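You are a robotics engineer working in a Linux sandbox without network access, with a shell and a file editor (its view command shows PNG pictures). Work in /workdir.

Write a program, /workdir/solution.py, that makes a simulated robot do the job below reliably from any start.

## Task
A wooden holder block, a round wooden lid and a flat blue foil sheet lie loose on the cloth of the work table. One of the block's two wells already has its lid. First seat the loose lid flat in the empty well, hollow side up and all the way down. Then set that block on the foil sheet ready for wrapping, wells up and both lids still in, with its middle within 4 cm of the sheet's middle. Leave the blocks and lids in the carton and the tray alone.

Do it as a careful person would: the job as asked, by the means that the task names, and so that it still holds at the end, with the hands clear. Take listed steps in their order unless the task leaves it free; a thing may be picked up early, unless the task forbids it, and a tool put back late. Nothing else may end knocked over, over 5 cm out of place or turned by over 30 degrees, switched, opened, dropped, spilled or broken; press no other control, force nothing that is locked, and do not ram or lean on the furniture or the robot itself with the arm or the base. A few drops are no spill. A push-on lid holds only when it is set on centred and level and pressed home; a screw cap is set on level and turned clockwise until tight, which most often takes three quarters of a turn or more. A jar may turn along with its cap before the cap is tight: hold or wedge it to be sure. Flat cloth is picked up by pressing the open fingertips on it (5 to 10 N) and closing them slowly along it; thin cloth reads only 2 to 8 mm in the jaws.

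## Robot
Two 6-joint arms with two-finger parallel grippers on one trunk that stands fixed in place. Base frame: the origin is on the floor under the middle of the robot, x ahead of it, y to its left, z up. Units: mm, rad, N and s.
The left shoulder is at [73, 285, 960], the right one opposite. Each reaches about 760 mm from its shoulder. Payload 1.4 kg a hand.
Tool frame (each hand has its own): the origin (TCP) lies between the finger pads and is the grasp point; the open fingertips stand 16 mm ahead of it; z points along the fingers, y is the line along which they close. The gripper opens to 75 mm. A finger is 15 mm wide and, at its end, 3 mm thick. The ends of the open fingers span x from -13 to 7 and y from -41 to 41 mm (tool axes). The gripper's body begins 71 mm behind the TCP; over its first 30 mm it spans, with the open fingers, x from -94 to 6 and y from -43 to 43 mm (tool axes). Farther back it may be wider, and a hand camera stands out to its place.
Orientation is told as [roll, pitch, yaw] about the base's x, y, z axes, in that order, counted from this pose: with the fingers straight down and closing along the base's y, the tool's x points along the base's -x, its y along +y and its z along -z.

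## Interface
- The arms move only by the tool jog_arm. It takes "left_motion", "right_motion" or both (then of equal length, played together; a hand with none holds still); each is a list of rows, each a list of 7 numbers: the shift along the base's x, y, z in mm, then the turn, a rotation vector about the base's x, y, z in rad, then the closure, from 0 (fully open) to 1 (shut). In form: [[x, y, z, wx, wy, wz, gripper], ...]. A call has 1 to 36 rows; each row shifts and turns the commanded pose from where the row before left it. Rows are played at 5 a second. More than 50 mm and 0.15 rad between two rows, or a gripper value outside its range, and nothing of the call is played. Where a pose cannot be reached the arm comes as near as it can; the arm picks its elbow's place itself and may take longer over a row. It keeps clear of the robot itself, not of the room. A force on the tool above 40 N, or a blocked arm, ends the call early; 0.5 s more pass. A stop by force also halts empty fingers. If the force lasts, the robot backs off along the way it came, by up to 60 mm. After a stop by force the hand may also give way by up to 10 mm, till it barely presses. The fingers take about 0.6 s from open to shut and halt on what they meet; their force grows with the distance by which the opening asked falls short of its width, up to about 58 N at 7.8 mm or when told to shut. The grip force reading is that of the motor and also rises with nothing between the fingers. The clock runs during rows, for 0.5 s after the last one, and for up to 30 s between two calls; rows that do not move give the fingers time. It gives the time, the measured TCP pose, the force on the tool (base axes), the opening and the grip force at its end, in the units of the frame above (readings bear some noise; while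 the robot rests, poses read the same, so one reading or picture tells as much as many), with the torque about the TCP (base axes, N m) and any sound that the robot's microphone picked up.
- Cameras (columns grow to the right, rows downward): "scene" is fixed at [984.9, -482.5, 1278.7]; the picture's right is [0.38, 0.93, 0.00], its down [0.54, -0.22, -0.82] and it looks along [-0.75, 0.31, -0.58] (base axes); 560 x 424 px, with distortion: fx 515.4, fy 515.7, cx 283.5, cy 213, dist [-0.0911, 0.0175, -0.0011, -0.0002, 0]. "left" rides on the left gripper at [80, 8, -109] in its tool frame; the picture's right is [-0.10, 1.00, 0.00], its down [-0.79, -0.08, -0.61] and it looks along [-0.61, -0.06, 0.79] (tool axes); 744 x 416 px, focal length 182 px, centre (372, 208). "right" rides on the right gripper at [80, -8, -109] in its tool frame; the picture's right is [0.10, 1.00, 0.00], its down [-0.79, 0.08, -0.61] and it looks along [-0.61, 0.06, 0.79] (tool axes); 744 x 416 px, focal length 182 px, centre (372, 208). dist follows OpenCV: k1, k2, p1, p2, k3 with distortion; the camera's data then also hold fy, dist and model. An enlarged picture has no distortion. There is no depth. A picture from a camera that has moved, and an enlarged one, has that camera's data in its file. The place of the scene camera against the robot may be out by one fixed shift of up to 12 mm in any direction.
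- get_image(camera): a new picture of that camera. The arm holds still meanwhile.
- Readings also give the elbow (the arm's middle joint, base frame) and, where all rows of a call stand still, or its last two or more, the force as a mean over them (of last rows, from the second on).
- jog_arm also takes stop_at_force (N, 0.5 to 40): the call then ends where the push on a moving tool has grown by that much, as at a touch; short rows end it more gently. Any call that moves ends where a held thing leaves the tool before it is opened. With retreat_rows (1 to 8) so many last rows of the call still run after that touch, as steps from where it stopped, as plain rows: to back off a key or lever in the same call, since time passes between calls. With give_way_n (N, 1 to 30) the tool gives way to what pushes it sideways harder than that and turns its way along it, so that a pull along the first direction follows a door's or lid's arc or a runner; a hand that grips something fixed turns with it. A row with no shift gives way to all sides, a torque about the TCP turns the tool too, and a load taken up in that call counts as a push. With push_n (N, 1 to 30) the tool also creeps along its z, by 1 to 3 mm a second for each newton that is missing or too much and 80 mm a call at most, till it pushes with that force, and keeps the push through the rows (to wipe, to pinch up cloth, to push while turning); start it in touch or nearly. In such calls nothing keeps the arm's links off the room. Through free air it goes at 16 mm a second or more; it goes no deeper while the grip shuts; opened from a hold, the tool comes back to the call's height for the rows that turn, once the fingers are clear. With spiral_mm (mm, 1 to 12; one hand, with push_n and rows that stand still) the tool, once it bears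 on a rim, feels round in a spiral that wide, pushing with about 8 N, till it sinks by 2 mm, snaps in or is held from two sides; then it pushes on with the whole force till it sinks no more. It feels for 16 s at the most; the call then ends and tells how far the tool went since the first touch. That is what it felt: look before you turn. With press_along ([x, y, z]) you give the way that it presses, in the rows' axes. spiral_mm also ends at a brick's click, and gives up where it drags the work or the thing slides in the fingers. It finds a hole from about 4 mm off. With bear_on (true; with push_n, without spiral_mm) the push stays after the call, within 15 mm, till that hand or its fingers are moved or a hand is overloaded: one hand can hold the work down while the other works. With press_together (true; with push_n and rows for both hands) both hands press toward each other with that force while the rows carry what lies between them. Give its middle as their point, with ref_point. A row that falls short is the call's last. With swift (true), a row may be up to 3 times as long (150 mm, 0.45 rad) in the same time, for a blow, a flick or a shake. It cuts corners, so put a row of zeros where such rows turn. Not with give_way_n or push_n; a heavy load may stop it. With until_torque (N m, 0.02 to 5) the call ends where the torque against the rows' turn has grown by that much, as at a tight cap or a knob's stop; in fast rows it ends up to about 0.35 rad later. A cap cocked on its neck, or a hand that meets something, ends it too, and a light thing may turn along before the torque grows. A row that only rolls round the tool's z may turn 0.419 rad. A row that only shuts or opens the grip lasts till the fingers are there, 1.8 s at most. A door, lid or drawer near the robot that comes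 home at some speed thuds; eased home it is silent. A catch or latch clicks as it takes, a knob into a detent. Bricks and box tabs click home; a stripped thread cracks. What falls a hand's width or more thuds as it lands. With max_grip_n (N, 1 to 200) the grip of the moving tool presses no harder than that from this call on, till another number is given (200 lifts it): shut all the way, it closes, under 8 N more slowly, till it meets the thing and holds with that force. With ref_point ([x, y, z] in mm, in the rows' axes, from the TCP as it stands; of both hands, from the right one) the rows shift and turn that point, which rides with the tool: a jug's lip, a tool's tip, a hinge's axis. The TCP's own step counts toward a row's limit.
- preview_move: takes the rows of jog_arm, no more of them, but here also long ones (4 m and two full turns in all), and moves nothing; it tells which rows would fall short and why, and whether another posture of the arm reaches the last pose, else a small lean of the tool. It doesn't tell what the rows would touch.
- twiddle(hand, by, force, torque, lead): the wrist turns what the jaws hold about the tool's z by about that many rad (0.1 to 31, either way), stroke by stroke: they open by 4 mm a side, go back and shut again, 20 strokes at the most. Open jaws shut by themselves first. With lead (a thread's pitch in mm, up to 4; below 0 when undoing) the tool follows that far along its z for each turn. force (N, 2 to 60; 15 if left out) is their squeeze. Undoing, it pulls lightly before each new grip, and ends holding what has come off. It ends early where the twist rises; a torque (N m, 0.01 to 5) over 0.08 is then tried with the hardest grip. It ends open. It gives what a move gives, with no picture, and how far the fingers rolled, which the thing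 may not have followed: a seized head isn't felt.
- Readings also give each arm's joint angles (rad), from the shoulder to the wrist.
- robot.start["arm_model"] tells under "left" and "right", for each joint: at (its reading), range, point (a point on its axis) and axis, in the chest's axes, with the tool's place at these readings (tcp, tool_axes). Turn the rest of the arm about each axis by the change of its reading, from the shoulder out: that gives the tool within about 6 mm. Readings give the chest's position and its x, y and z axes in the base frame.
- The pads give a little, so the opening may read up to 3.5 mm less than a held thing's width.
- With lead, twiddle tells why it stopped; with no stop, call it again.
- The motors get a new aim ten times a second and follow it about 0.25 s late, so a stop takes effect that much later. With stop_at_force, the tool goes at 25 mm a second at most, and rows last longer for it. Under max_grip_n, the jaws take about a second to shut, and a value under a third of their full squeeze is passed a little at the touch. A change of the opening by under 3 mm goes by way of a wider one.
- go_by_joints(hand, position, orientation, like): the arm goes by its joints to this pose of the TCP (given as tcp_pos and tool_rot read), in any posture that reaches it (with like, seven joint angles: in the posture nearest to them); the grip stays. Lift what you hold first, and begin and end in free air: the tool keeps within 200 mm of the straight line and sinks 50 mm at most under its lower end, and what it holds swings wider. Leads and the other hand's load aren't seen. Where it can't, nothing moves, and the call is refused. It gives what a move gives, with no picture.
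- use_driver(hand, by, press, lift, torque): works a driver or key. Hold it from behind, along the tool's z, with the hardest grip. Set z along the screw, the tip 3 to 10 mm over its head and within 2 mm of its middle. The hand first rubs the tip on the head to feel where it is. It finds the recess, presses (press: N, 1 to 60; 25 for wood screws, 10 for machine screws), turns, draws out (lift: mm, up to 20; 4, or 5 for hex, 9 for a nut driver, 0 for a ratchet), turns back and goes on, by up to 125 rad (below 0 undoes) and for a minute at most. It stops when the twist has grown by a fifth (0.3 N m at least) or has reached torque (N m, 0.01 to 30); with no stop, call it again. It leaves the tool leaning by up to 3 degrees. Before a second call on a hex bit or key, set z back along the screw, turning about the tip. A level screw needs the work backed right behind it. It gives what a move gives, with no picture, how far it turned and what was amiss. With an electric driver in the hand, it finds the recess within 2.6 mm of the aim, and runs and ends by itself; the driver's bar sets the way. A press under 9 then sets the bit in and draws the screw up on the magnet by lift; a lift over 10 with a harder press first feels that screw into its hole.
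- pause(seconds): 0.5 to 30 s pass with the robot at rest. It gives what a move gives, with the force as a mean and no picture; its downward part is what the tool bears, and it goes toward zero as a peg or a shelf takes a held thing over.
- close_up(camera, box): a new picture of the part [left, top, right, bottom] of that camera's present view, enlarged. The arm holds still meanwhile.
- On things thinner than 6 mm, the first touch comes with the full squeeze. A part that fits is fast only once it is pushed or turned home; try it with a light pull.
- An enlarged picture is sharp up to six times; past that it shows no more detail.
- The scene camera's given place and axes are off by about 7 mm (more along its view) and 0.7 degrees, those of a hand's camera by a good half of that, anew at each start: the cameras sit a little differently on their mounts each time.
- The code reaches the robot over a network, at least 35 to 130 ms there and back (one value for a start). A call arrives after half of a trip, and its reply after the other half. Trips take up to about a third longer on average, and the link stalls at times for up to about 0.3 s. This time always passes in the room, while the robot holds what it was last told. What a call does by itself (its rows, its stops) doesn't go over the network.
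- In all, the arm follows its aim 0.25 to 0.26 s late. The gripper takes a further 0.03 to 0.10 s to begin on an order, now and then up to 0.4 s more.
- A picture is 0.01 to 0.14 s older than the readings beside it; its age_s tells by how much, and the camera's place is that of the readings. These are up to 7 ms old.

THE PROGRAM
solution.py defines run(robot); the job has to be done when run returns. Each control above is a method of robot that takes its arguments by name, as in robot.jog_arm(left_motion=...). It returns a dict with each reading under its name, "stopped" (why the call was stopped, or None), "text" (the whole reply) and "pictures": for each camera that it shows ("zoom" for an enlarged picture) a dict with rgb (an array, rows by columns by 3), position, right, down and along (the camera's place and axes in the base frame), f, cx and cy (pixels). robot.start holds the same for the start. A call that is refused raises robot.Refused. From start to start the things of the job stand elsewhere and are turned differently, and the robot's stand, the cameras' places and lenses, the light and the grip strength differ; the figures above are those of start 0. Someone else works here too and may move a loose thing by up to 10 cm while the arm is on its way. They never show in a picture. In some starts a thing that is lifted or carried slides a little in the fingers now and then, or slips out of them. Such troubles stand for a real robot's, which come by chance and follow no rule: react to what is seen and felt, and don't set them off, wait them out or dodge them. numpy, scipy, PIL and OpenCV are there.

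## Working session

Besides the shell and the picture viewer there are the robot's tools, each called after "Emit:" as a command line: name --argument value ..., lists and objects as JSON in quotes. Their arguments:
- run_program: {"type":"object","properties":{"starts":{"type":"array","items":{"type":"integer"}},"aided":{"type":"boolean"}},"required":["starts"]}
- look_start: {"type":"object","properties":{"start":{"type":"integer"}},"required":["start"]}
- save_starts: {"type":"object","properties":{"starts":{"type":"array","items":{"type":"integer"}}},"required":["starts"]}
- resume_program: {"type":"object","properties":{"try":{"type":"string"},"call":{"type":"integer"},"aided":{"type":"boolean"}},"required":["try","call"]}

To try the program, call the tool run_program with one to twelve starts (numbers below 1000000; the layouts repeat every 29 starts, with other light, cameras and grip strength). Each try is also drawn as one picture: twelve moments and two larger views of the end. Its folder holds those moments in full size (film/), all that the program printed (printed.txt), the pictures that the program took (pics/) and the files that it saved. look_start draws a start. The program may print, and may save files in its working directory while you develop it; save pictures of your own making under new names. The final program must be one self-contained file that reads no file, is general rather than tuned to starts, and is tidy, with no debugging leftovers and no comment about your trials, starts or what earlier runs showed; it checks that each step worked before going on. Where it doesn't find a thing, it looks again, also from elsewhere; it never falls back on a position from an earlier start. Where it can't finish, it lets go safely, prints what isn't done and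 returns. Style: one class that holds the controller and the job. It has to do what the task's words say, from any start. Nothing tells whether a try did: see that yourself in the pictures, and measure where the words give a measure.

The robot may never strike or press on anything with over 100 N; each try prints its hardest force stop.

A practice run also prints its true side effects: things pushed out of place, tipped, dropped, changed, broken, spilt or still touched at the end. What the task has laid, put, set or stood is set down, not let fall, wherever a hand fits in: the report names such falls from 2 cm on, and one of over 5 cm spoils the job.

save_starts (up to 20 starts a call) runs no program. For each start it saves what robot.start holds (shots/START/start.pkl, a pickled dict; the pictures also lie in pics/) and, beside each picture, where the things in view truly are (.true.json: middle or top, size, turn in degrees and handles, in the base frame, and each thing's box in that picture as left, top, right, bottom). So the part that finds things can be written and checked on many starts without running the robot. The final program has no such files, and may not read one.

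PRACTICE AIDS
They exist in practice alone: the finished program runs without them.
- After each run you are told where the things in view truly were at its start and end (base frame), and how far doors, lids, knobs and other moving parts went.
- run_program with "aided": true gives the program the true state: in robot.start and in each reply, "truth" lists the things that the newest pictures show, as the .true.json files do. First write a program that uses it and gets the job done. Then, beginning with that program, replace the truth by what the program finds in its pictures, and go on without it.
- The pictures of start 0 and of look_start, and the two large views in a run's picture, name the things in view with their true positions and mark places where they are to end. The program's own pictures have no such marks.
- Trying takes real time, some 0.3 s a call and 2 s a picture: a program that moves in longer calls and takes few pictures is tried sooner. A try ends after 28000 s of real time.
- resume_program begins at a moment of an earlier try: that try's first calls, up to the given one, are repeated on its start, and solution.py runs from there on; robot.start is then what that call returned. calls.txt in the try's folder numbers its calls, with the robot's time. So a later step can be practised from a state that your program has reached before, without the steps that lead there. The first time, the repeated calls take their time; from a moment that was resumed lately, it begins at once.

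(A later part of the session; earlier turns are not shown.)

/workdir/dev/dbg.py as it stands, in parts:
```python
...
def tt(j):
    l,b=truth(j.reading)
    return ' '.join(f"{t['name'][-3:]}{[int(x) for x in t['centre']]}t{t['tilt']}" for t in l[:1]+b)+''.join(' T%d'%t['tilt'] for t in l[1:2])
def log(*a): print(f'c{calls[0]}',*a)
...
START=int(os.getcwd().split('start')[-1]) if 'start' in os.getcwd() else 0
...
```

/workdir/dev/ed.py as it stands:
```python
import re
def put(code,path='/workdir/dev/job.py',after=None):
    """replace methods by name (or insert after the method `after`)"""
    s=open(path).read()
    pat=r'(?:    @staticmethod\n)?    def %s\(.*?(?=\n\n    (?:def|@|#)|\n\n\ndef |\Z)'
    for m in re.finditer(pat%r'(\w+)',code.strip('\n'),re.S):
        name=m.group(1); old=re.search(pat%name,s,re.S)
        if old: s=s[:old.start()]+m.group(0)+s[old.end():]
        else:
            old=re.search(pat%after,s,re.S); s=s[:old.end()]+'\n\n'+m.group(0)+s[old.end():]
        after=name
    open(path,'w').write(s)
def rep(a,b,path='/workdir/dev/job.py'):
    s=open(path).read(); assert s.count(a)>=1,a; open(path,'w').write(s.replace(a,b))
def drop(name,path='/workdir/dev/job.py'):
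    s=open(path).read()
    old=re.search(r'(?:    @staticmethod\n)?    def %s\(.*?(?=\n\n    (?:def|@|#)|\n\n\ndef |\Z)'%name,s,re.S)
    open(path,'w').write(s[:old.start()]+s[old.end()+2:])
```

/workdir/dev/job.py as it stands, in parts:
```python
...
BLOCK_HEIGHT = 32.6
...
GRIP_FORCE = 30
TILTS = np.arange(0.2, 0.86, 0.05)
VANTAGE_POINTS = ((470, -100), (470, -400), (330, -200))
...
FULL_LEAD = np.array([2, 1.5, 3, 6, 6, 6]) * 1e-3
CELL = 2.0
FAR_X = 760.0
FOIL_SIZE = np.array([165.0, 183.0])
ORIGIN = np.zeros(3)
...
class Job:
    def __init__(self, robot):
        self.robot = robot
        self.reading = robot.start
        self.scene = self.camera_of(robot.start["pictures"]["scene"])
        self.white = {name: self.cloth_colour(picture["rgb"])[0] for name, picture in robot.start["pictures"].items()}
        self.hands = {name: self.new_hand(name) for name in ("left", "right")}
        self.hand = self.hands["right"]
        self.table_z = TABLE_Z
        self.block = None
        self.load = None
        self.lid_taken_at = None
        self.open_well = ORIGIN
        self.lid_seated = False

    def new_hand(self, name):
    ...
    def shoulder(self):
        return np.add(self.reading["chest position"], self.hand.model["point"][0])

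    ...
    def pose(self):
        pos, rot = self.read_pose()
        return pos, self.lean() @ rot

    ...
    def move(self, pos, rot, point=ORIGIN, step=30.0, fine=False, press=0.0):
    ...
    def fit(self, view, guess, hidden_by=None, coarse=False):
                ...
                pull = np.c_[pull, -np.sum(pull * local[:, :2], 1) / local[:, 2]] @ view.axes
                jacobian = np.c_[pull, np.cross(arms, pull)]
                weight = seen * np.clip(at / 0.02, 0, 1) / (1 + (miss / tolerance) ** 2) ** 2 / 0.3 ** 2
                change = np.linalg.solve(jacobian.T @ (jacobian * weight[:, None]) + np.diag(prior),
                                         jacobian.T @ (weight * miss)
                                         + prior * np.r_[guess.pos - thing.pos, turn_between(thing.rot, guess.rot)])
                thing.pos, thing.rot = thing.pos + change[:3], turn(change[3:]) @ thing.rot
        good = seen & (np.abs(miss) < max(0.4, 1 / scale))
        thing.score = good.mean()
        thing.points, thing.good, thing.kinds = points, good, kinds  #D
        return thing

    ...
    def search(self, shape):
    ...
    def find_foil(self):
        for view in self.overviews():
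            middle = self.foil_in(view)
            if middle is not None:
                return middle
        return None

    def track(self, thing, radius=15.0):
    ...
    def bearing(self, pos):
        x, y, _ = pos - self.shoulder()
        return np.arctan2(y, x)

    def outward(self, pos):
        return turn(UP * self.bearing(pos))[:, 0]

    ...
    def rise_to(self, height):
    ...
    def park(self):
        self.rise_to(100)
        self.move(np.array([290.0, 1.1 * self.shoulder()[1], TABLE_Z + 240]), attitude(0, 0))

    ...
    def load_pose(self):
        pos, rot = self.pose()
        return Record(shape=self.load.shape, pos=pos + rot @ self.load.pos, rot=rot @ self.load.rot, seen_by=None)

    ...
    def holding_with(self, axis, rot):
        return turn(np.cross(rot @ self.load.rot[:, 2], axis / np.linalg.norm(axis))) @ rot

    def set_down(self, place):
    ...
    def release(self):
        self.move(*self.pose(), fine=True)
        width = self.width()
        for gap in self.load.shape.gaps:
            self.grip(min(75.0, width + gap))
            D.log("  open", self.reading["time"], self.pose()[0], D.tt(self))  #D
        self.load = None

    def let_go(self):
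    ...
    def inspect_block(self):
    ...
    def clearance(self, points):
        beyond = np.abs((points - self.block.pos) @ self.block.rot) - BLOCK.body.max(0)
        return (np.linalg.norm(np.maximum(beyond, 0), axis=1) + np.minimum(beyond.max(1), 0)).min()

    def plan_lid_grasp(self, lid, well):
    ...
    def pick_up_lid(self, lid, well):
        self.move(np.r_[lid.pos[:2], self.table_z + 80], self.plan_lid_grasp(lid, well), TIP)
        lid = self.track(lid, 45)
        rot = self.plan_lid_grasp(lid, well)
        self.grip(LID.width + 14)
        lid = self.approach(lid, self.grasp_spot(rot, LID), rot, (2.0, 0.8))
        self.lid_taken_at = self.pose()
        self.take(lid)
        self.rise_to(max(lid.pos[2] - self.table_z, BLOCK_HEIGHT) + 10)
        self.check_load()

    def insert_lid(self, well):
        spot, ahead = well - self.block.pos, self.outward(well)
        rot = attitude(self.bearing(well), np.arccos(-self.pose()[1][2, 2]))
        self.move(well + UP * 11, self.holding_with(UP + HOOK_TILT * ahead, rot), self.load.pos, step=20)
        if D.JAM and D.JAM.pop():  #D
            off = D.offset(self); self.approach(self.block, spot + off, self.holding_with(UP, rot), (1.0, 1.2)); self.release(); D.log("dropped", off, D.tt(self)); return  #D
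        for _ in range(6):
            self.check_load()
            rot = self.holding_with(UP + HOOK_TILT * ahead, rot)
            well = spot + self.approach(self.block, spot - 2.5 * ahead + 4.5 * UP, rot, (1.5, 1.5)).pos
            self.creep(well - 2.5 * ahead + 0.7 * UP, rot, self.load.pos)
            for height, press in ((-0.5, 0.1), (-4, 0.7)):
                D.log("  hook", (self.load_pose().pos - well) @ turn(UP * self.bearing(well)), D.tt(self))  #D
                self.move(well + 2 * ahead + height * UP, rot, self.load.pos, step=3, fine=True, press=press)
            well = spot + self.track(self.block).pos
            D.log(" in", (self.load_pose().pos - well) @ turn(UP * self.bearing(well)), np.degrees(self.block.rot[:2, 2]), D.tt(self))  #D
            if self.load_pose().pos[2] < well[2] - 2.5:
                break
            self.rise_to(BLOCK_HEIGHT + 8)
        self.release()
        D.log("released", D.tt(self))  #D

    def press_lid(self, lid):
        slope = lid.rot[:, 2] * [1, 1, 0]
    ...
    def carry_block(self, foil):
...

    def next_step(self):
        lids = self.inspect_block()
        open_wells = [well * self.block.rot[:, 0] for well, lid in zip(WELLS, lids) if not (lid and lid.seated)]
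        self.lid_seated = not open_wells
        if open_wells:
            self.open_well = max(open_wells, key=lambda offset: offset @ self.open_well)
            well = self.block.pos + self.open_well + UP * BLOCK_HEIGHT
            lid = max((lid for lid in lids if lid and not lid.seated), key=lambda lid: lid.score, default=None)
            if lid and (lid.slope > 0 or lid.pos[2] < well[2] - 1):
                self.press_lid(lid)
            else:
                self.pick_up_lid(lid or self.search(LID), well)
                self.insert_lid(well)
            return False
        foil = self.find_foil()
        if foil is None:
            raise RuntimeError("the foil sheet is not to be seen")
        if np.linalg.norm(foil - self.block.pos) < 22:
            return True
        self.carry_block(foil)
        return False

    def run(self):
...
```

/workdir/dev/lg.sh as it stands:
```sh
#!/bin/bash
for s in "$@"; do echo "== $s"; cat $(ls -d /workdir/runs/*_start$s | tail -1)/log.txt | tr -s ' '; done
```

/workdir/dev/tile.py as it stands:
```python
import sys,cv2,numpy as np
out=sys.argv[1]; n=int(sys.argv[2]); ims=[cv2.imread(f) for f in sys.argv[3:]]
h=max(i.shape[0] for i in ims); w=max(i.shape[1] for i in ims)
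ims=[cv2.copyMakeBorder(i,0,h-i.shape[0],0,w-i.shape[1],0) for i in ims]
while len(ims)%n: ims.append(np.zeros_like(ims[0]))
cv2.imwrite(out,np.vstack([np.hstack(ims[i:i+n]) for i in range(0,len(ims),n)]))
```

```bash
cd /workdir && cp dev/job.py dev/job_v2.py && cat > dev/e9.py <<'E'
from ed import *
rep("TILTS = np.arange(0.2, 0.86, 0.05)","TILTS = np.arange(0.2, 0.96, 0.05)")
rep("        thing.score = good.mean()\n","        thing.score, thing.rim_score = good.mean(), good[kinds == 1].sum() / max(1, np.sum(kinds == 1))\n")
rep("""        lid = self.track(lid, 45)
""","""        lid = self.track(lid, 45)
        D.log("hollow %.2f" % lid.rim_score)  #D
        if lid.rim_score < 0.3:
            raise RuntimeError("the lid does not lie hollow side up")
""")
rep("""            if self.load_pose().pos[2] < well[2] - 2.5:
                break
            self.rise_to(BLOCK_HEIGHT + 8)
        self.release()
        D.log("released", D.tt(self))  #D
""","""            if self.load_pose().pos[2] < well[2] - 2.5:
                self.release()
                D.log("released", D.tt(self))  #D
                return
            self.rise_to(BLOCK_HEIGHT + 8)
        raise RuntimeError("the lid does not enter the well")
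""")
put('''
    def attempt(self, *steps):
        try:
            for step in steps:
                step()
        except (RuntimeError, ValueError, self.robot.Refused) as setback:
            print("Setback:", setback)
            D.log(D.tt(self))  #D
            self.setbacks.append(str(setback))
            return False
        return True

    def run(self):
        self.hand = self.hands["left"]
        for _ in range(3):
            if self.attempt(self.park):
                break
        self.hand = self.hands["right"]
        D.scenario(self, globals())  #D
        for _ in range(ROUNDS):
            self.attempt(self.let_go, self.next_step)
            if self.done or any(self.setbacks.count(setback) > 4 for setback in self.setbacks):
                break
        self.attempt(self.let_go) or self.attempt(self.let_go)
        self.attempt(self.park)
        if self.done:
            print("Done: both lids are seated and the block stands in the middle of the foil sheet.")
        elif self.lid_seated:
            print("Not done: the lid is seated, but the block is not set on the foil sheet.")
        else:
            print("Not done: the lid is not seated, and the block is not ready on the foil sheet.")
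''',after='next_step')
rep("""        if np.linalg.norm(foil - self.block.pos) < 22:
            return True
        self.carry_block(foil)
        return False
""","""        self.done = np.linalg.norm(foil - self.block.pos) < 22
        if not self.done:
            self.carry_block(foil)
""")
rep("""                self.insert_lid(well)
            return False
""","""                self.insert_lid(well)
            return
""")
rep("        self.lid_seated = False\n","        self.lid_seated = self.done = False\n        self.setbacks = []\n")
rep("CELL = 2.0\n","CELL = 2.0\nROUNDS = 16\n")
E
PYTHONPATH=dev python3 dev/e9.py && cat >> dev/dbg.py <<'E'
def scenario(j,G):
    """dev only: displace things with the robot itself before the job proper"""
    if not os.path.exists('/workdir/dev/SCEN'): return
    what,lo,hi,spread,*rest=open('/workdir/dev/SCEN').read().split()
    g=np.random.default_rng(START); r=g.uniform(float(lo),float(hi)); da=g.uniform(-1,1)*float(spread)
    UP,LID=G['UP'],G['LID']
    j.let_go(); j.inspect_block()
    if what=='lid':
        lid=j.search(LID); a=j.bearing(lid.pos)+da; to=lid.pos+r*np.array([np.cos(a),np.sin(a),0]); to[2]=j.table_z
        if rest and rest[0]=='near':
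            a=g.uniform(-0.3,3.5); d=np.array([np.cos(a),np.sin(a),0]); k=20
            while j.clearance((j.block.pos+k*d+UP*5)[None])<19+r: k+=1
            to=j.block.pos+k*d
        if rest and rest[0]=='foil':
            to=j.find_foil()+[g.uniform(-80,30),g.uniform(60,100),0]
        H=G['HOOK_TILT']; G['HOOK_TILT']=0.0
        j.pick_up_lid(lid,to); G['HOOK_TILT']=H
        yaw=j.bearing(to)
        if rest and rest[0]=='near':
            rr=j.plan_lid_grasp(G['Record'](pos=to),to); yaw=np.arctan2(-rr[0,1],rr[1,1])
        rot=j.holding_with(UP,G['attitude'](yaw,np.arccos(-j.pose()[1][2,2])))
        j.move(to+UP*43,rot,j.load.pos,step=20); j.set_down(to); j.release()
    else:
        a=j.bearing(j.block.pos)+da; to=j.block.pos+r*np.array([np.cos(a),np.sin(a),0])
        j.find_foil=lambda:to
        hw=j.holding_with; yaw=[g.uniform(-1,1)*float(rest[0])] if rest else []
        j.holding_with=lambda ax,rot:(G['turn'](UP*yaw.pop()) if yaw else np.eye(3))@hw(ax,rot)
        try: j.carry_block(to)
        except RuntimeError as e: log('scen',e)
        del j.find_foil, j.holding_with
    j.let_go(); j.park(); j.block=None
    log('SCENARIO',what,to,tt(j)); print('scen',what,to.round(),'c',calls[0])
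E
echo "lid 90 100 0.5" > dev/SCEN; cp dev/job.py solution.py; grep -n "def attempt" -A32 dev/job.py | head -50
```

```text
793:    def attempt(self, *steps):
794-        try:
795-            for step in steps:
796-                step()
797-        except (RuntimeError, ValueError, self.robot.Refused) as setback:
798-            print("Setback:", setback)
799-            D.log(D.tt(self))  #D
800-            self.setbacks.append(str(setback))
801-            return False
802-        return True
803-
804-    def run(self):
805-        self.hand = self.hands["left"]
806-        for _ in range(3):
807-            if self.attempt(self.park):
808-                break
809-        self.hand = self.hands["right"]
810-        D.scenario(self, globals())  #D
811-        for _ in range(ROUNDS):
812-            self.attempt(self.let_go, self.next_step)
813-            if self.done or any(self.setbacks.count(setback) > 4 for setback in self.setbacks):
814-                break
815-        self.attempt(self.let_go) or self.attempt(self.let_go)
816-        self.attempt(self.park)
817-        if self.done:
818-            print("Done: both lids are seated and the block stands in the middle of the foil sheet.")
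819-        elif self.lid_seated:
820-            print("Not done: the lid is seated, but the block is not set on the foil sheet.")
821-        else:
822-            print("Not done: the lid is not seated, and the block is not ready on the foil sheet.")
823-
824-
825-def run(robot):
```

Emit:
run_program --starts '[14,20,25,27]' --aided true

```text
start 14: the program crashed; ended at 27 s after 32 calls; force stops 0; side effects: none; picture: runs/036_start14/film.png
truly, at the start (base frame, mm): round wooden lid middle [554.0, 18.0, 725.0], turned -13.0 degrees; block top [565.0, -179.0, 735.0], turned -90.0 degrees; wooden holder block middle [565.0, -200.0, 736.0], turned -90.0 degrees; foil wrapping sheet middle [515.0, -390.0, 721.0], its own corners [[430.0, -305.0, 720.0], [441.0, -481.0, 722.0], [599.0, -475.0, 720.0], [590.0, -296.0, 720.0]], 100% lying open; round wooden lid middle [565.0, -222.0, 740.0], turned -90.0 degrees; tape roll middle [760.0, -511.0, 782.0], turned to 0.0 degrees (shut 0.0, open 360.0); tape dispenser middle [766.0, -512.0, 756.0], turned -91.0 degrees
truly, at the end (base frame, mm): round wooden lid middle [585.0, 40.0, 725.0], turned 3.0 degrees; block top [565.0, -179.0, 735.0], turned -90.0 degrees; wooden holder block middle [565.0, -200.0, 736.0], turned -90.0 degrees; foil wrapping sheet middle [515.0, -390.0, 721.0], its own corners [[430.0, -305.0, 720.0], [441.0, -481.0, 722.0], [599.0, -475.0, 720.0], [590.0, -296.0, 720.0]], 100% lying open; round wooden lid middle [565.0, -222.0, 740.0], turned -90.0 degrees; wooden holder block middle [735.0, 275.0, 741.0], turned -82.0 degrees; dusting rag middle [824.0, -244.0, 727.0], its own corners [[794.0, -291.0, 730.0], [771.0, -280.0, 722.0], [814.0, -223.0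, 731.0], [801.0, -199.0, 721.0]], 32% lying open; open carton middle [891.0, 241.0, 810.0], turned -90.0 degrees
truly, parts that move: tape roll turns from 0 (shut) to 360 (open) degrees: 0 at the start, 0 to 0 on the way, 0 at the end
Traceback (most recent call last):
  File "solution.py", line 827, in run
    Job(robot).run()
    ~~~~~~~~~~~~~~^^
  File "solution.py", line 810, in run
    D.scenario(self, globals())  #D
    ~~~~~~~~~~^^^^^^^^^^^^^^^^^
  File "/workdir/dev/dbg.py", line 63, in scenario
    j.pick_up_lid(lid,to); G['HOOK_TILT']=H
    ~~~~~~~~~~~~~^^^^^^^^
  File "solution.py", line 702, in pick_up_lid
    self.take(lid)
    ~~~~~~~~~^^^^^
  File "solution.py", line 600, in take
    self.check_load()
    ~~~~~~~~~~~~~~~^^
  File "solution.py", line 577, in check_load
    raise RuntimeError(f"the {load.shape.name} is not in the fingers")
RuntimeError: the lid is not in the fingers

start 20: the program crashed; ended at 18 s after 23 calls; force stops 0; side effects: none; picture: runs/036_start20/film.png
truly, at the start (base frame, mm): round wooden lid middle [545.0, 49.0, 725.0], turned 86.0 degrees; block top [515.0, -179.0, 735.0], turned -90.0 degrees; wooden holder block middle [515.0, -200.0, 736.0], turned -90.0 degrees; foil wrapping sheet middle [465.0, -390.0, 721.0], its own corners [[380.0, -305.0, 720.0], [391.0, -481.0, 722.0], [549.0, -475.0, 720.0], [540.0, -296.0, 720.0]], 100% lying open; round wooden lid middle [515.0, -222.0, 740.0], turned -90.0 degrees
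truly, at the end (base frame, mm): round wooden lid middle [545.0, 49.0, 725.0], turned 86.0 degrees; block top [515.0, -179.0, 735.0], turned -90.0 degrees; wooden holder block middle [515.0, -200.0, 736.0], turned -90.0 degrees; foil wrapping sheet middle [465.0, -390.0, 721.0], its own corners [[380.0, -305.0, 720.0], [391.0, -481.0, 722.0], [549.0, -475.0, 720.0], [540.0, -296.0, 720.0]], 100% lying open; wooden holder block middle [775.0, 145.0, 770.0], turned -174.0 degrees; round wooden lid middle [515.0, -222.0, 740.0], turned -90.0 degrees; wooden holder block middle [868.0, 133.0, 780.0], turned -175.0 degrees; open carton middle [841.0, 241.0, 810.0], turned -90.0 degrees; dusting rag middle [774.0, -244.0, 727.0], its own corners [[744.0, -291.0, 730.0], [721.0, -281.0, 722.0], [764.0, -223.0, 731.0], [751.0, -199.0, 721.0]], 32% lying open; wooden holder block middle [866.0, 259.0, 782.0], turned -81.0 degrees; foil-wrapped parcel middle [984.0, 64.0, 772.0], turned -88.0 degrees
truly, parts that move: tape roll turns from 0 (shut) to 360 (open) degrees: 0 at the start, 0 to 0 on the way, 0 at the end
Traceback (most recent call last):
  File "solution.py", line 827, in run
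    Job(robot).run()
    ~~~~~~~~~~~~~~^^
  File "solution.py", line 810, in run
    D.scenario(self, globals())  #D
    ~~~~~~~~~~^^^^^^^^^^^^^^^^^
  File "/workdir/dev/dbg.py", line 63, in scenario
    j.pick_up_lid(lid,to); G['HOOK_TILT']=H
    ~~~~~~~~~~~~~^^^^^^^^
  File "solution.py", line 700, in pick_up_lid
    lid = self.approach(lid, self.grasp_spot(rot, LID), rot, (2.0, 0.8))
  File "solution.py", line 550, in approach
    thing = self.track(thing)
  File "solution.py", line 508, in track
    raise RuntimeError(f"the {thing.shape.name} is no longer where it was seen")
RuntimeError: the lid is no longer where it was seen

start 25: the program ran to its end; ended at 199 s after 182 calls; force stops 0; side effects: none; picture: runs/036_start25/film.png
truly, at the start (base frame, mm): round wooden lid middle [609.0, -82.0, 725.0], turned -91.0 degrees; block top [565.0, -229.0, 735.0], turned -90.0 degrees; wooden holder block middle [565.0, -250.0, 736.0], turned -90.0 degrees; foil wrapping sheet middle [515.0, -440.0, 721.0], its own corners [[430.0, -355.0, 720.0], [441.0, -531.0, 722.0], [599.0, -525.0, 720.0], [590.0, -346.0, 720.0]], 100% lying open; round wooden lid middle [565.0, -272.0, 740.0], turned -90.0 degrees; foil wrapping sheet middle [510.0, 700.0, 721.0], its own corners [[438.0, 795.0, 721.0], [424.0, 616.0, 720.0], [584.0, 605.0, 720.0], [595.0, 783.0, 721.0]], 100% lying open; long unfinished wooden box middle [745.0, 450.0, 749.0], turned -90.0 degrees; square unfinished wooden box middle [828.0, 408.0, 806.0], turned -90.0 degrees
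truly, at the end (base frame, mm): round wooden lid middle [525.0, -412.0, 741.0], turned -105.0 degrees; block top [524.0, -412.0, 735.0], turned -90.0 degrees; wooden holder block middle [524.0, -434.0, 737.0], turned -90.0 degrees; foil wrapping sheet middle [515.0, -440.0, 721.0], its own corners [[430.0, -355.0, 720.0], [441.0, -532.0, 721.0], [600.0, -525.0, 720.0], [590.0, -346.0, 720.0]], 100% lying open; round wooden lid middle [524.0, -455.0, 741.0], turned -90.0 degrees
truly, parts that move: tape roll turns from 0 (shut) to 360 (open) degrees: 0 at the start, 0 to 0 on the way, 0 at the end; gift box lid turns from 0 (shut) to 100 (open) degrees: -0 at the start, -0 to -0 on the way, -0 at the end; near storage box clip turns from 0 (shut) to 70 (open) degrees: 0 at the start, 0 to 0 on the way, 0 at the end
scen lid [699. -87. 724.] c 39|Setback: the place is out of reach|Setback: the place is out of reach|Setback: the lid has slid in the fingers|Setback: the place is out of reach|Done: both lids are seated and the block stands in the middle of the f calls 182 t 198.8

start 27: the program crashed; ended at 24 s after 31 calls; force stops 0; side effects: disc is still touched; picture: runs/036_start27/film.png
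truly, at the start (base frame, mm): round wooden lid middle [596.0, -80.0, 725.0], turned 176.0 degrees; block top [565.0, -179.0, 735.0], turned -90.0 degrees; wooden holder block middle [565.0, -200.0, 736.0], turned -90.0 degrees; foil wrapping sheet middle [515.0, -390.0, 721.0], its own corners [[430.0, -305.0, 720.0], [441.0, -481.0, 722.0], [599.0, -475.0, 720.0], [590.0, -296.0, 720.0]], 100% lying open; round wooden lid middle [565.0, -222.0, 740.0], turned -90.0 degrees; tape strip middle [686.0, -485.0, 786.0], turned -91.0 degrees; tape strip middle [686.0, -536.0, 786.0], turned -91.0 degrees
truly, at the end (base frame, mm): round wooden lid middle [597.0, -79.0, 761.0], turned 173.0 degrees; block top [565.0, -179.0, 735.0], turned -90.0 degrees; wooden holder block middle [565.0, -200.0, 736.0], turned -90.0 degrees; foil wrapping sheet middle [515.0, -390.0, 721.0], its own corners [[430.0, -305.0, 720.0], [441.0, -481.0, 722.0], [599.0, -475.0, 720.0], [590.0, -296.0, 720.0]], 100% lying open; round wooden lid middle [565.0, -222.0, 740.0], turned -90.0 degrees; dusting rag middle [824.0, -244.0, 727.0], its own corners [[794.0, -291.0, 730.0], [771.0, -280.0, 722.0], [814.0, -223.0, 731.0], [801.0, -199.0, 721.0]], 32% lying open; tape strip middle [686.0, -485.0, 786.0], turned -91.0 degrees
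truly, parts that move: tape roll turns from 0 (shut) to 360 (open) degrees: 0 at the start, 0 to 0 on the way, 0 at the end
Traceback (most recent call last):
  File "solution.py", line 827, in run
    Job(robot).run()
    ~~~~~~~~~~~~~~^^
  File "solution.py", line 810, in run
    D.scenario(self, globals())  #D
    ~~~~~~~~~~^^^^^^^^^^^^^^^^^
  File "/workdir/dev/dbg.py", line 63, in scenario
    j.pick_up_lid(lid,to); G['HOOK_TILT']=H
    ~~~~~~~~~~~~~^^^^^^^^
  File "solution.py", line 704, in pick_up_lid
    self.check_load()
    ~~~~~~~~~~~~~~~^^
  File "solution.py", line 584, in check_load
    raise RuntimeError(f"the {load.shape.name} sits badly in the fingers")
RuntimeError: the lid sits badly in the fingers
```

```bash
cd /workdir && dev/lg.sh 14 20 27 | cut -c1-150 | grep -v "open\|lid?"; dev/lg.sh 25 | cut -c1-150 | grep -v "open\|lid?" | sed -n '1,95p'; ls runs/036_start14/*.jpg runs/036_start20/*.jpg runs/036_start27/*.jpg | tr '\n' ' '
```

```text
== 14
c3 search block scene [ 552. -198. 720.] 0.93
c4 found [ 559.5 -203.3 729.6] 0.99
tips [ 1.8 2.5 10.7] [3.4 3.8] 0.07
c9 block [ 566.4 -192.5 727.7] [ 0.1 -0.1] 0.95 seen [ 559.5 -203.3 729.6] lid[554, 18, 725]t0 ock[565, -200, 736]t0 T0
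c10 search lid scene [554. 26. 727.6] 0.90
c11 found [554.1 26.8 725.6] 0.93
c11 plan tilt 0.90 swing 0.00
c13 hollow 0.71
c13 plan tilt 0.90 swing 0.00
c15 miss [-12.9 8.2 -74. ] 0.90
c17 miss [ 2.4 0.7 -19.5] 0.93
c19 miss [ 0.3 0.1 -1.6] 0.81
c21 miss [-7. 0.1 -1.3] 0.78
c23 miss [ 7.3 -0.4 5.9] 0.70
c25 miss [-4.3 -0.3 0.6] 0.78
c27 miss [ 3.4 -0.5 5.4] 0.77
c29 miss [ 3.6 -0.7 3. ] 0.79
c31 miss [ 2. -0.6 -0.3] 0.77
== 20
c3 search block scene [ 520. -186. 720.] 0.92
c4 found [ 518.3 -191.2 714.6] 1.00
tips [ 5.8 -6.1 7.5] [3.5 3.8] 0.27
c9 block [ 515.5 -198.5 722.3] [ 0.1 -0.2] 0.88 seen [ 518.3 -191.2 714.6] lid[545, 49, 725]t0 ock[515, -200, 736]t0 T0
c10 search lid scene [544. 50. 722.4] 0.90
c11 found [544.5 49.9 722.2] 0.99
c11 plan tilt 0.90 swing -0.00
c13 hollow 0.91
c13 plan tilt 0.90 swing 0.00
c15 miss [ -4.4 5.5 -74.9] 0.95
c17 miss [ 2.4 0.2 -18.2] 0.87
c19 miss [-5.3 -1. -0. ] 0.59
c21 miss [8.4 0.2 3.8] 0.65
== 27
c3 search block scene [ 560. -194. 720.] 0.90
c4 found [ 570.8 -196. 730.7] 1.00
tips [-0.3 4.9 18.1] [3.2 3.6] 0.33
c9 block [ 564.5 -196. 725.3] [ 0.1 -0.1] 0.90 seen [ 570.8 -196. 730.7] lid[596, -80, 725]t0 ock[565, -200, 736]t0 T0
c10 search lid scene [596. -76. 725.2] 0.94
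c11 found [595.1 -75.4 723. ] 1.00
c11 plan tilt 0.90 swing 0.00
c13 hollow 0.91
c13 plan tilt 0.90 swing -0.00
c15 miss [ -6. 6.2 -65. ] 0.99
c17 miss [ 4.5 -2.2 -18.2] 0.88
c19 miss [-0.8 -1.6 -1.5] 0.92
c21 miss [ 3.7 -0.7 0.1] 0.84
c23 miss [-0.7 -0.4 2. ] 0.84
c25 miss [-1.5 -0.4 2.9] 0.88
c27 miss [ 2. -0.5 0.5] 0.83
c29 load [ 9.6 -1.9 21.8] [ 0.5 -0.7] 0.60 36.2
== 25
c3 search block scene [ 568. -252. 720.] 0.93
c4 found [ 566.4 -255.7 723.2] 1.00
tips [7.4 1.6 9.1] [3.4 3.8] 0.72
c9 block [ 565.3 -246.5 724.4] [ 0.1 -0. ] 0.92 seen [ 566.4 -255.7 723.2] lid[609, -82, 725]t0 ock[565, -250, 736]t0 T0
c10 search lid scene [608. -76. 724.3] 0.91
c11 found [608.2 -76.8 723.2] 0.98
c11 plan tilt 0.90 swing 0.00
c13 hollow 1.00
c13 plan tilt 0.90 swing 0.00
c15 miss [ -6. 4.9 -74.8] 1.00
c17 miss [ 4.4 0.3 -16.2] 0.88
c19 miss [ 1.2 0.2 -4.2] 0.82
c21 miss [-2.1 0.1 0.9] 0.79
c23 load [ 9.9 0.2 20. ] [ 0.7 -0.7] 0.70 36.7
c25 load [13. 0.6 14.8] [ 1.7 -0.9] 0.68 36.7
c27 down [697. -86.7 757.8] [-2.8, -0.2, 2.9] lid[705, -88, 749]t1 ock[565, -250, 736]t0 T0
c28 down [696.9 -87.1 748.6] [-5.2, -1.3, 1.2] lid[705, -89, 740]t1 ock[565, -250, 736]t0 T0
c29 down [697.3 -87.2 739.1] [-6.2, -1.7, 1.5] lid[705, -89, 730]t1 ock[565, -250, 736]t0 T0
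c30 down [700. -86.1 734.4] [-6.3, -1.8, 2.9] lid[708, -88, 726]t2 ock[565, -250, 736]t0 T0
c31 down [701.8 -85.6 734.5] [4.8, 1.6, 0.8] lid[710, -88, 726]t2 ock[565, -250, 736]t0 T0
c32 down [702. -85.1 733.6] [0.6, 0.3, 3.3] lid[711, -88, 726]t2 ock[565, -250, 736]t0 T0
c39 SCENARIO lid [699.2 -87.1 724.3] lid[711, -88, 725]t0 ock[565, -250, 736]t0 T0
scen lid [699. -87. 724.] c 39
c41 search block scene [ 564. -246. 724.3] 0.77
c42 found [ 565.5 -246.5 724. ] 0.79
c45 block [ 565.1 -246.5 725. ] [ 0.1 -0. ] 0.91 seen [ 565.5 -246.5 724. ] lid[711, -88, 725]t0 ock[565, -250, 736]t0 T0
c46 search lid scene [ 728. -522. 724.9] 0.22
c47 search lid right [710. -88. 724.9] 0.73
c48 found [716.1 -83.9 721.6] 0.65
Setback: the place is out of reach
c48 lid[711, -88, 725]t0 ock[565, -250, 736]t0 T0
c52 block [ 565.3 -246.5 724.9] [0.1 0.1] 0.90 seen [ 565.1 -246.5 725. ] lid[711, -88, 725]t0 ock[565, -250, 736]t0 T0
c53 search lid scene [ 728. -520. 724.8] 0.23
c54 search lid right [710. -88. 724.8] 0.67
c55 found [715.7 -84. 721.8] 0.61
Setback: the place is out of reach
c55 lid[711, -88, 725]t0 ock[565, -250, 736]t0 T0
c59 block [ 565.2 -246.8 724.8] [ 0.1 -0.1] 0.93 seen [ 565.3 -246.5 724.9] lid[711, -88, 725]t0 ock[565, -250, 736]t0 T0
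c60 search lid scene [ 730. -520. 724.7] 0.21
c61 search lid right [710. -86. 724.7] 0.54
c62 search lid right [698. 68. 724.7] 0.32
c64 search lid right [708. -86. 724.7] 0.88
c65 found [710.2 -84. 722.6] 1.00
c65 plan tilt 0.85 swing -0.00
c67 hollow 1.00
c67 plan tilt 0.85 swing 0.00
c69 miss [ -6.6 0.5 -67.8] 1.00
c71 miss [ 0.5 -0.2 -23.2] 0.92
c73 miss [ 4.9 -0.5 -0.6] 0.78
c75 miss [-1.4 0.5 -1. ] 0.77
c77 load [ 8.6 0.2 20.8] [ 0.7 -0.7] 0.71 36.6
c79 load [21.3 1.8 0.1] [4.9 0.6] 0.61 36.6
Setback: the lid has slid in the fingers
c79 lid[711, -88, 755]t0 ock[565, -250, 736]t0 T0
c82 down [682.8 -90.4 760.6] [-6.9, -1.9, 1.4] lid[707, -89, 749]t1 ock[565, -250, 736]t0 T0
c83 down [683.8 -88.4 748.4] [-1.6, -1.2, 2.1] lid[708, -89, 737]t1 ock[565, -250, 736]t0 T0
c84 down [682.9 -89.7 736.8] [-7.2, -2.3, 3.5] lid[708, -89, 726]t0 ock[565, -250, 736]t0 T0
c85 down [686.7 -87.6 735.9] [-6.1, -2.0, 4.5] lid[712, -88, 726]t1 ock[565, -250, 736]t0 T0
c86 down [689. -87.6 735.2] [-5.1, -0.9, 4.9] lid[714, -87, 726]t1 ock[565, -250, 736]t0 T0
c94 block [ 565.6 -249.3 726.1] [ 0.1 -0.1] 0.89 seen [ 565.2 -246.8 724.8] lid[714, -87, 725]t0 ock[565, -250, 736]t0 T0
c95 search lid scene [ 732. -518. 726.1] 0.22
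c96 search lid right [712. -86. 726.1] 0.34
c98 search lid right [708. -84. 726.1] 0.88
c99 found [712.9 -82.5 722.4] 1.00
c99 plan tilt 0.85 swing 0.00
c101 hollow 0.96
Setback: the place is out of reach
c101 lid[714, -87, 725]t0 ock[565, -250, 736]t0 T0
c106 block [ 566.6 -249.4 725.9] [ 0.1 -0.1] 0.89 seen [ 565.6 -249.3 726.1] lid[714, -87, 725]t0 ock[565, -250, 736]t0 T0
c107 search lid scene [ 726. -518. 725.8] 0.21
c108 search lid right [716. -90. 725.8] 0.57
c109 search lid right [702. 64. 725.8] 0.31
c111 search lid right [708. -84. 725.8] 0.87
c112 found [712.4 -82.6 721.9] 1.00
c112 plan tilt 0.85 swing 0.00
c114 hollow 0.96
c114 plan tilt 0.85 swing -0.00
c116 miss [ -3.8 1.7 -62.3] 1.00
c118 miss [ 5.4 0.7 -6.6] 0.79
c120 miss [-0.4 0.7 -0.7] 0.79
c122 load [11.4 0.2 21.1] [ 0.6 -0.9] 0.78 36.7
c124 load [11.4 0.2 21.1] [ 1.3 -0.6] 0.74 36.7
c126 load [10.6 0.2 22.5] [8.1 1. ] 0.77 36.7
c127 miss [-7.2 1.4 -0.2] 0.93
c129 miss [-1.5 1.3 -1.7] 0.91
c131 miss [2.5 1.1 3.6] 0.90
c133 miss [ 0.3 -0. 2.1] 0.91
c135 miss [-0.2 0.1 -0. ] 0.91
c139 hook [-2.6 0.1 1.1] lid[561, -229, 759]t10 ock[565, -250, 736]t0 T0
c140 hook [ 1.8 -0.7 -0.7] lid[566, -229, 759]t9 ock[565, -250, 736]t0 T0
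c142 in [ 0.9 -0.2 -5.9] [-0.2 -0. ] lid[564, -229, 753]t9 ock[565, -250, 736]t0 T0
c145 released lid[565, -228, 740]t0 ock[565, -250, 736]t0 T0
c150 block [ 565. -249.3 724.4] [ 0.1 -0.1] 0.90 seen [ 562.6 -246.2 729. ] lid[565, -228, 740]t0 ock[565, -250, 736]t0 T0
c151 foil scene [ 518.8 -436. ] [161. 179.7]
runs/036_start14/o004_block.jpg runs/036_start14/o006_tips.jpg runs/036_start14/o008_block.jpg runs/036_start14/o009_block.jpg runs/036_start14/o011_lid.jpg runs/036_start14/o013_lid.jpg runs/036_start14/o015_lid.jpg runs/036_start14/o017_lid.jpg runs/036_start14/o019_lid.jpg runs/036_start14/o021_lid.jpg runs/036_start14/o023_lid.jpg runs/036_start14/o025_lid.jpg runs/036_start14/o027_lid.jpg runs/036_start14/o029_lid.jpg runs/036_start14/o031_lid.jpg runs/036_start20/o004_block.jpg runs/036_start20/o006_tips.jpg runs/036_start20/o008_block.jpg runs/036_start20/o009_block.jpg runs/036_start20/o011_lid.jpg runs/036_start20/o013_lid.jpg runs/036_start20/o015_lid.jpg runs/036_start20/o017_lid.jpg runs/036_start20/o019_lid.jpg runs/036_start20/o021_lid.jpg runs/036_start20/o023_lid.jpg runs/036_start27/o004_block.jpg runs/036_start27/o006_tips.jpg runs/036_start27/o008_block.jpg runs/036_start27/o009_block.jpg runs/036_start27/o011_lid.jpg runs/036_start27/o013_lid.jpg runs/036_start27/o015_lid.jpg runs/036_start27/o017_lid.jpg runs/036_start27/o019_lid.jpg runs/036_start27/o021_lid.jpg runs/036_start27/o023_lid.jpg runs/036_start27/o025_lid.jpg runs/036_start27/o027_lid.jpg runs/036_start27/o029_load.jpg runs/036_start27/o031_load.jpg 
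```

```bash
cd /workdir && ls runs/036_start25/pics | grep scene | head -20; python3 dev/tile.py dev/m.png 2 $(ls runs/036_start25/pics/*scene*.png | sed -n 4p) runs/036_start25/o079_load.jpg runs/036_start14/o023_lid.jpg runs/036_start25/o048_lid.jpg
```

```text
000_scene.json
000_scene.png
003_scene.json
003_scene.png
011_scene.json
011_scene.png
048_scene.json
048_scene.png
053_scene.json
053_scene.png
060_scene.json
060_scene.png
067_scene.json
067_scene.png
108_scene.json
108_scene.png
122_scene.json
122_scene.png
172_scene.json
172_scene.png
```

View /workdir/dev/m.png

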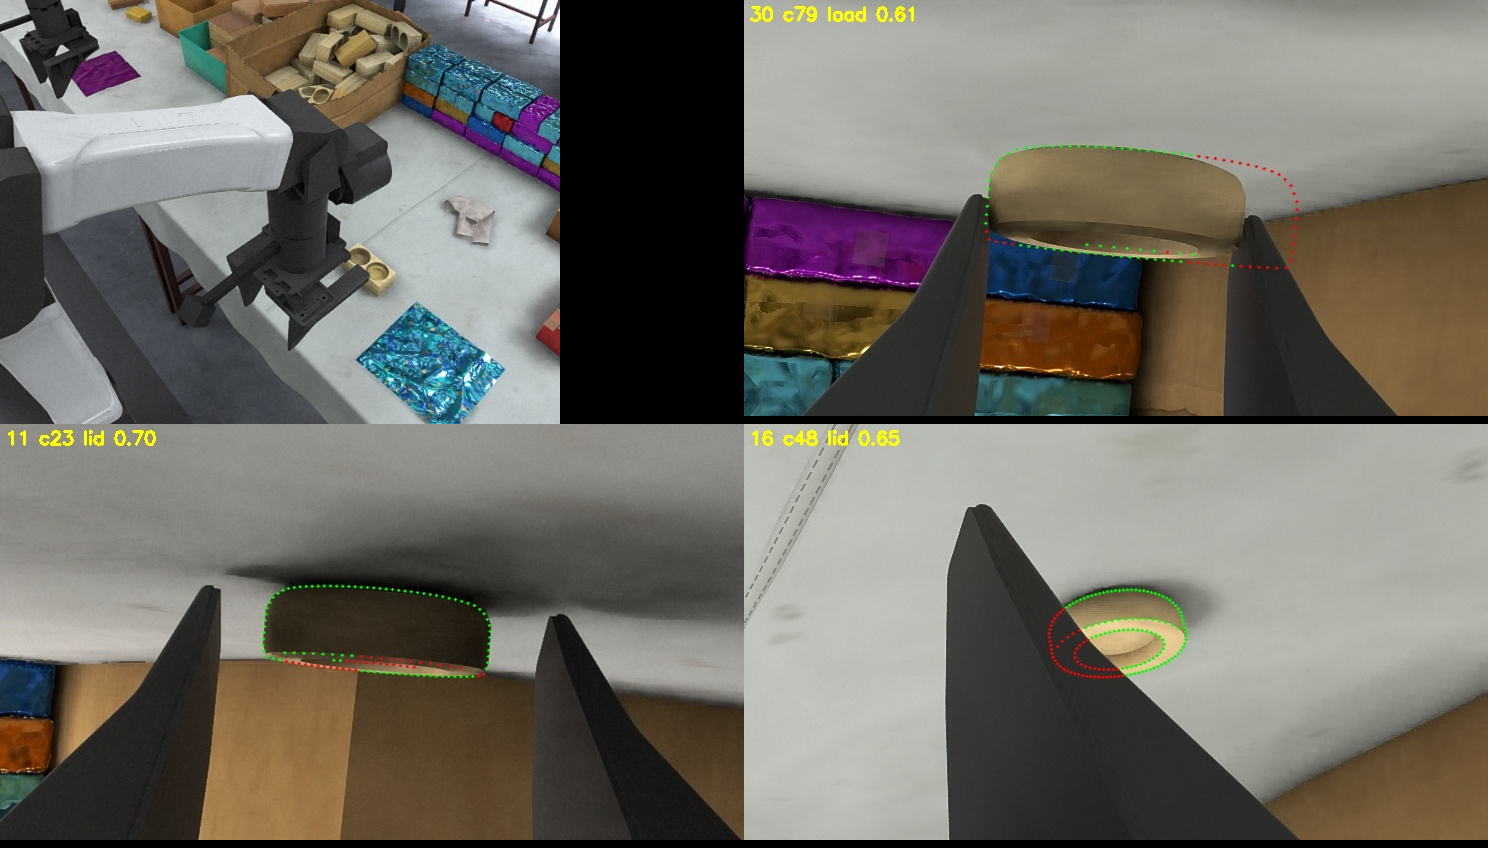

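```bash
cd /workdir && PYTHONPATH=dev python3 -c "
from ed import *
rep('TILTS = np.arange(0.2, 0.96, 0.05)','TILTS = np.arange(0.2, 0.81, 0.05)')
rep('''        H=G['HOOK_TILT']; G['HOOK_TILT']=0.0
        j.pick_up_lid(lid,to); G['HOOK_TILT']=H''','''        H=G['HOOK_TILT']; G['HOOK_TILT']=0.0
        far=np.linalg.norm((to-j.shoulder())[:2]); to=to-j.outward(to)*max(0,far-655)
        j.pick_up_lid(lid,to-30*j.outward(to)); G['HOOK_TILT']=H''','dev/dbg.py')
"; cp dev/job.py solution.py
```

```text
(no output)
```

Emit:
run_program --starts '[14,20,16,27]' --aided true

```text
start 14: the program ran to its end; ended at 254 s after 226 calls; force stops 0; side effects: none; picture: runs/037_start14/film.png
truly, at the start (base frame, mm): round wooden lid middle [554.0, 18.0, 725.0], turned -13.0 degrees; block top [565.0, -179.0, 735.0], turned -90.0 degrees; wooden holder block middle [565.0, -200.0, 736.0], turned -90.0 degrees; foil wrapping sheet middle [515.0, -390.0, 721.0], its own corners [[430.0, -305.0, 720.0], [441.0, -481.0, 722.0], [599.0, -475.0, 720.0], [590.0, -296.0, 720.0]], 100% lying open; round wooden lid middle [565.0, -222.0, 740.0], turned -90.0 degrees; tape roll middle [760.0, -511.0, 782.0], turned to 0.0 degrees (shut 0.0, open 360.0); tape dispenser middle [766.0, -512.0, 756.0], turned -91.0 degrees
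truly, at the end (base frame, mm): round wooden lid middle [633.0, 52.0, 725.0], turned -15.0 degrees; block top [565.0, -179.0, 735.0], turned -90.0 degrees; wooden holder block middle [565.0, -200.0, 736.0], turned -90.0 degrees; foil wrapping sheet middle [515.0, -390.0, 721.0], its own corners [[430.0, -305.0, 720.0], [441.0, -481.0, 722.0], [599.0, -475.0, 720.0], [590.0, -296.0, 720.0]], 100% lying open; round wooden lid middle [565.0, -222.0, 740.0], turned -90.0 degrees
truly, parts that move: tape roll turns from 0 (shut) to 360 (open) degrees: 0 at the start, 0 to 0 on the way, 0 at the end
scen lid [613.  51. 728.] c 41|Setback: the lid sits badly in the fingers|Setback: the lid sits badly in the fingers|Setback: the lid sits badly in the fingers|Setback: the lid sits badly in the fingers|Setback: the lid sits badly in the fingers|Not done: the lid is not seated, and the block is not ready on the foi calls 226 t 254.0

start 20: the program ran to its end; ended at 69 s after 74 calls; force stops 0; side effects: none; picture: runs/037_start20/film.png
truly, at the start (base frame, mm): round wooden lid middle [545.0, 49.0, 725.0], turned 86.0 degrees; block top [515.0, -179.0, 735.0], turned -90.0 degrees; wooden holder block middle [515.0, -200.0, 736.0], turned -90.0 degrees; foil wrapping sheet middle [465.0, -390.0, 721.0], its own corners [[380.0, -305.0, 720.0], [391.0, -481.0, 722.0], [549.0, -475.0, 720.0], [540.0, -296.0, 720.0]], 100% lying open; round wooden lid middle [515.0, -222.0, 740.0], turned -90.0 degrees
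truly, at the end (base frame, mm): round wooden lid middle [596.0, 78.0, 725.0], turned 91.0 degrees; block top [515.0, -179.0, 735.0], turned -90.0 degrees; wooden holder block middle [515.0, -200.0, 736.0], turned -90.0 degrees; foil wrapping sheet middle [465.0, -390.0, 721.0], its own corners [[380.0, -305.0, 720.0], [391.0, -481.0, 722.0], [549.0, -475.0, 720.0], [540.0, -296.0, 720.0]], 100% lying open; round wooden lid middle [515.0, -222.0, 740.0], turned -90.0 degrees; tape strip middle [636.0, -485.0, 786.0], turned -91.0 degrees; tape strip middle [635.0, -536.0, 786.0], turned -91.0 degrees
truly, parts that move: tape roll turns from 0 (shut) to 360 (open) degrees: 0 at the start, 0 to 0 on the way, 0 at the end
scen lid [592.  82. 722.] c 39|Setback: the place is out of reach|Setback: the place is out of reach|Setback: the place is out of reach|Setback: the place is out of reach|Setback: the place is out of reach|Not done: the lid is not seated, and the block is not ready on the foi calls 74 t 68.6

start 16: the program crashed; ended at 15 s after 19 calls; force stops 0; side effects: none; picture: runs/037_start16/film.png
truly, at the start (base frame, mm): round wooden lid middle [554.0, -8.0, 725.0], turned 150.0 degrees; block top [515.0, -229.0, 735.0], turned -90.0 degrees; wooden holder block middle [515.0, -250.0, 736.0], turned -90.0 degrees; foil wrapping sheet middle [465.0, -440.0, 721.0], its own corners [[380.0, -355.0, 720.0], [391.0, -531.0, 722.0], [549.0, -525.0, 720.0], [540.0, -346.0, 720.0]], 100% lying open; round wooden lid middle [515.0, -272.0, 740.0], turned -90.0 degrees; long unfinished wooden box middle [695.0, 450.0, 749.0], turned -90.0 degrees; foil wrapping sheet middle [460.0, 700.0, 721.0], its own corners [[388.0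, 795.0, 721.0], [374.0, 616.0, 720.0], [534.0, 605.0, 720.0], [545.0, 783.0, 721.0]], 100% lying open; wooden holder block middle [685.0, 225.0, 741.0], turned -82.0 degrees; square unfinished wooden box middle [778.0, 408.0, 806.0], turned -90.0 degrees; low unfinished wooden box middle [774.0, 508.0, 806.0], turned -90.0 degrees; square unfinished wooden box middle [778.0, 408.0, 751.0], turned -90.0 degrees; low unfinished wooden box middle [774.0, 508.0, 751.0], turned -90.0 degrees; wooden holder block middle [774.0, 265.0, 741.0], turned -179.0 degrees
truly, at the end (base frame, mm): round wooden lid middle [554.0, -8.0, 725.0], turned 150.0 degrees; block top [515.0, -229.0, 735.0], turned -90.0 degrees; wooden holder block middle [515.0, -250.0, 736.0], turned -90.0 degrees; foil wrapping sheet middle [465.0, -440.0, 721.0], its own corners [[380.0, -355.0, 720.0], [391.0, -531.0, 722.0], [549.0, -525.0, 720.0], [540.0, -346.0, 720.0]], 100% lying open; wooden holder block middle [775.0, 95.0, 770.0], turned -174.0 degrees; round wooden lid middle [515.0, -272.0, 740.0], turned -90.0 degrees; wooden holder block middle [757.0, 143.0, 761.0], turned -167.0 degrees; wooden holder block middle [685.0, 225.0, 741.0], turned -82.0 degrees; wooden holder block middle [834.0, 114.0, 741.0], turned -3.0 degrees; wooden holder block middle [808.0, 197.0, 741.0], turned 153.0 degrees; wooden holder block middle [868.0, 83.0, 780.0], turned -175.0 degrees; wooden holder block middle [861.0, 133.0, 774.0], turned -171.0 degrees; wooden holder block middle [774.0, 265.0, 741.0], turned -179.0 degrees; dusting rag middle [774.0, -294.0, 727.0], its own corners [[744.0, -341.0, 730.0], [721.0, -330.0, 722.0], [764.0, -273.0, 731.0], [751.0, -249.0, 721.0]], 32% lying open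; open carton middle [841.0, 191.0, 810.0], turned -90.0 degrees; wooden holder block middle [866.0, 209.0, 782.0], turned -81.0 degrees
truly, parts that move: tape roll turns from 0 (shut) to 360 (open) degrees: 0 at the start, 0 to 0 on the way, 0 at the end
Traceback (most recent call last):
  File "solution.py", line 827, in run
    Job(robot).run()
    ~~~~~~~~~~~~~~^^
  File "solution.py", line 810, in run
    D.scenario(self, globals())  #D
    ~~~~~~~~~~^^^^^^^^^^^^^^^^^
  File "/workdir/dev/dbg.py", line 64, in scenario
    j.pick_up_lid(lid,to-30*j.outward(to)); G['HOOK_TILT']=H
    ~~~~~~~~~~~~~^^^^^^^^^^^^^^^^^^^^^^^^^
  File "solution.py", line 700, in pick_up_lid
    lid = self.approach(lid, self.grasp_spot(rot, LID), rot, (2.0, 0.8))
  File "solution.py", line 550, in approach
    thing = self.track(thing)
  File "solution.py", line 508, in track
    raise RuntimeError(f"the {thing.shape.name} is no longer where it was seen")
RuntimeError: the lid is no longer where it was seen

start 27: the program ran to its end; ended at 117 s after 124 calls; force stops 0; side effects: none; picture: runs/037_start27/film.png
truly, at the start (base frame, mm): round wooden lid middle [596.0, -80.0, 725.0], turned 176.0 degrees; block top [565.0, -179.0, 735.0], turned -90.0 degrees; wooden holder block middle [565.0, -200.0, 736.0], turned -90.0 degrees; foil wrapping sheet middle [515.0, -390.0, 721.0], its own corners [[430.0, -305.0, 720.0], [441.0, -481.0, 722.0], [599.0, -475.0, 720.0], [590.0, -296.0, 720.0]], 100% lying open; round wooden lid middle [565.0, -222.0, 740.0], turned -90.0 degrees; tape strip middle [686.0, -485.0, 786.0], turned -91.0 degrees; tape strip middle [686.0, -536.0, 786.0], turned -91.0 degrees
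truly, at the end (base frame, mm): round wooden lid middle [525.0, -361.0, 741.0], turned -178.0 degrees; block top [525.0, -361.0, 735.0], turned -90.0 degrees; wooden holder block middle [525.0, -382.0, 737.0], turned -90.0 degrees; foil wrapping sheet middle [515.0, -390.0, 721.0], its own corners [[430.0, -305.0, 720.0], [441.0, -482.0, 721.0], [600.0, -475.0, 720.0], [589.0, -296.0, 720.0]], 100% lying open; round wooden lid middle [525.0, -404.0, 741.0], turned -90.0 degrees
truly, parts that move: tape roll turns from 0 (shut) to 360 (open) degrees: 0 at the start, 0 to 0 on the way, 0 at the end; gift box lid turns from 0 (shut) to 100 (open) degrees: -0 at the start, -0 to -0 on the way, -0 at the end; near storage box clip turns from 0 (shut) to 70 (open) degrees: 0 at the start, 0 to 0 on the way, 0 at the end
scen lid [670. -62. 726.] c 40|Done: both lids are seated and the block stands in the middle of the f calls 124 t 117.5
```

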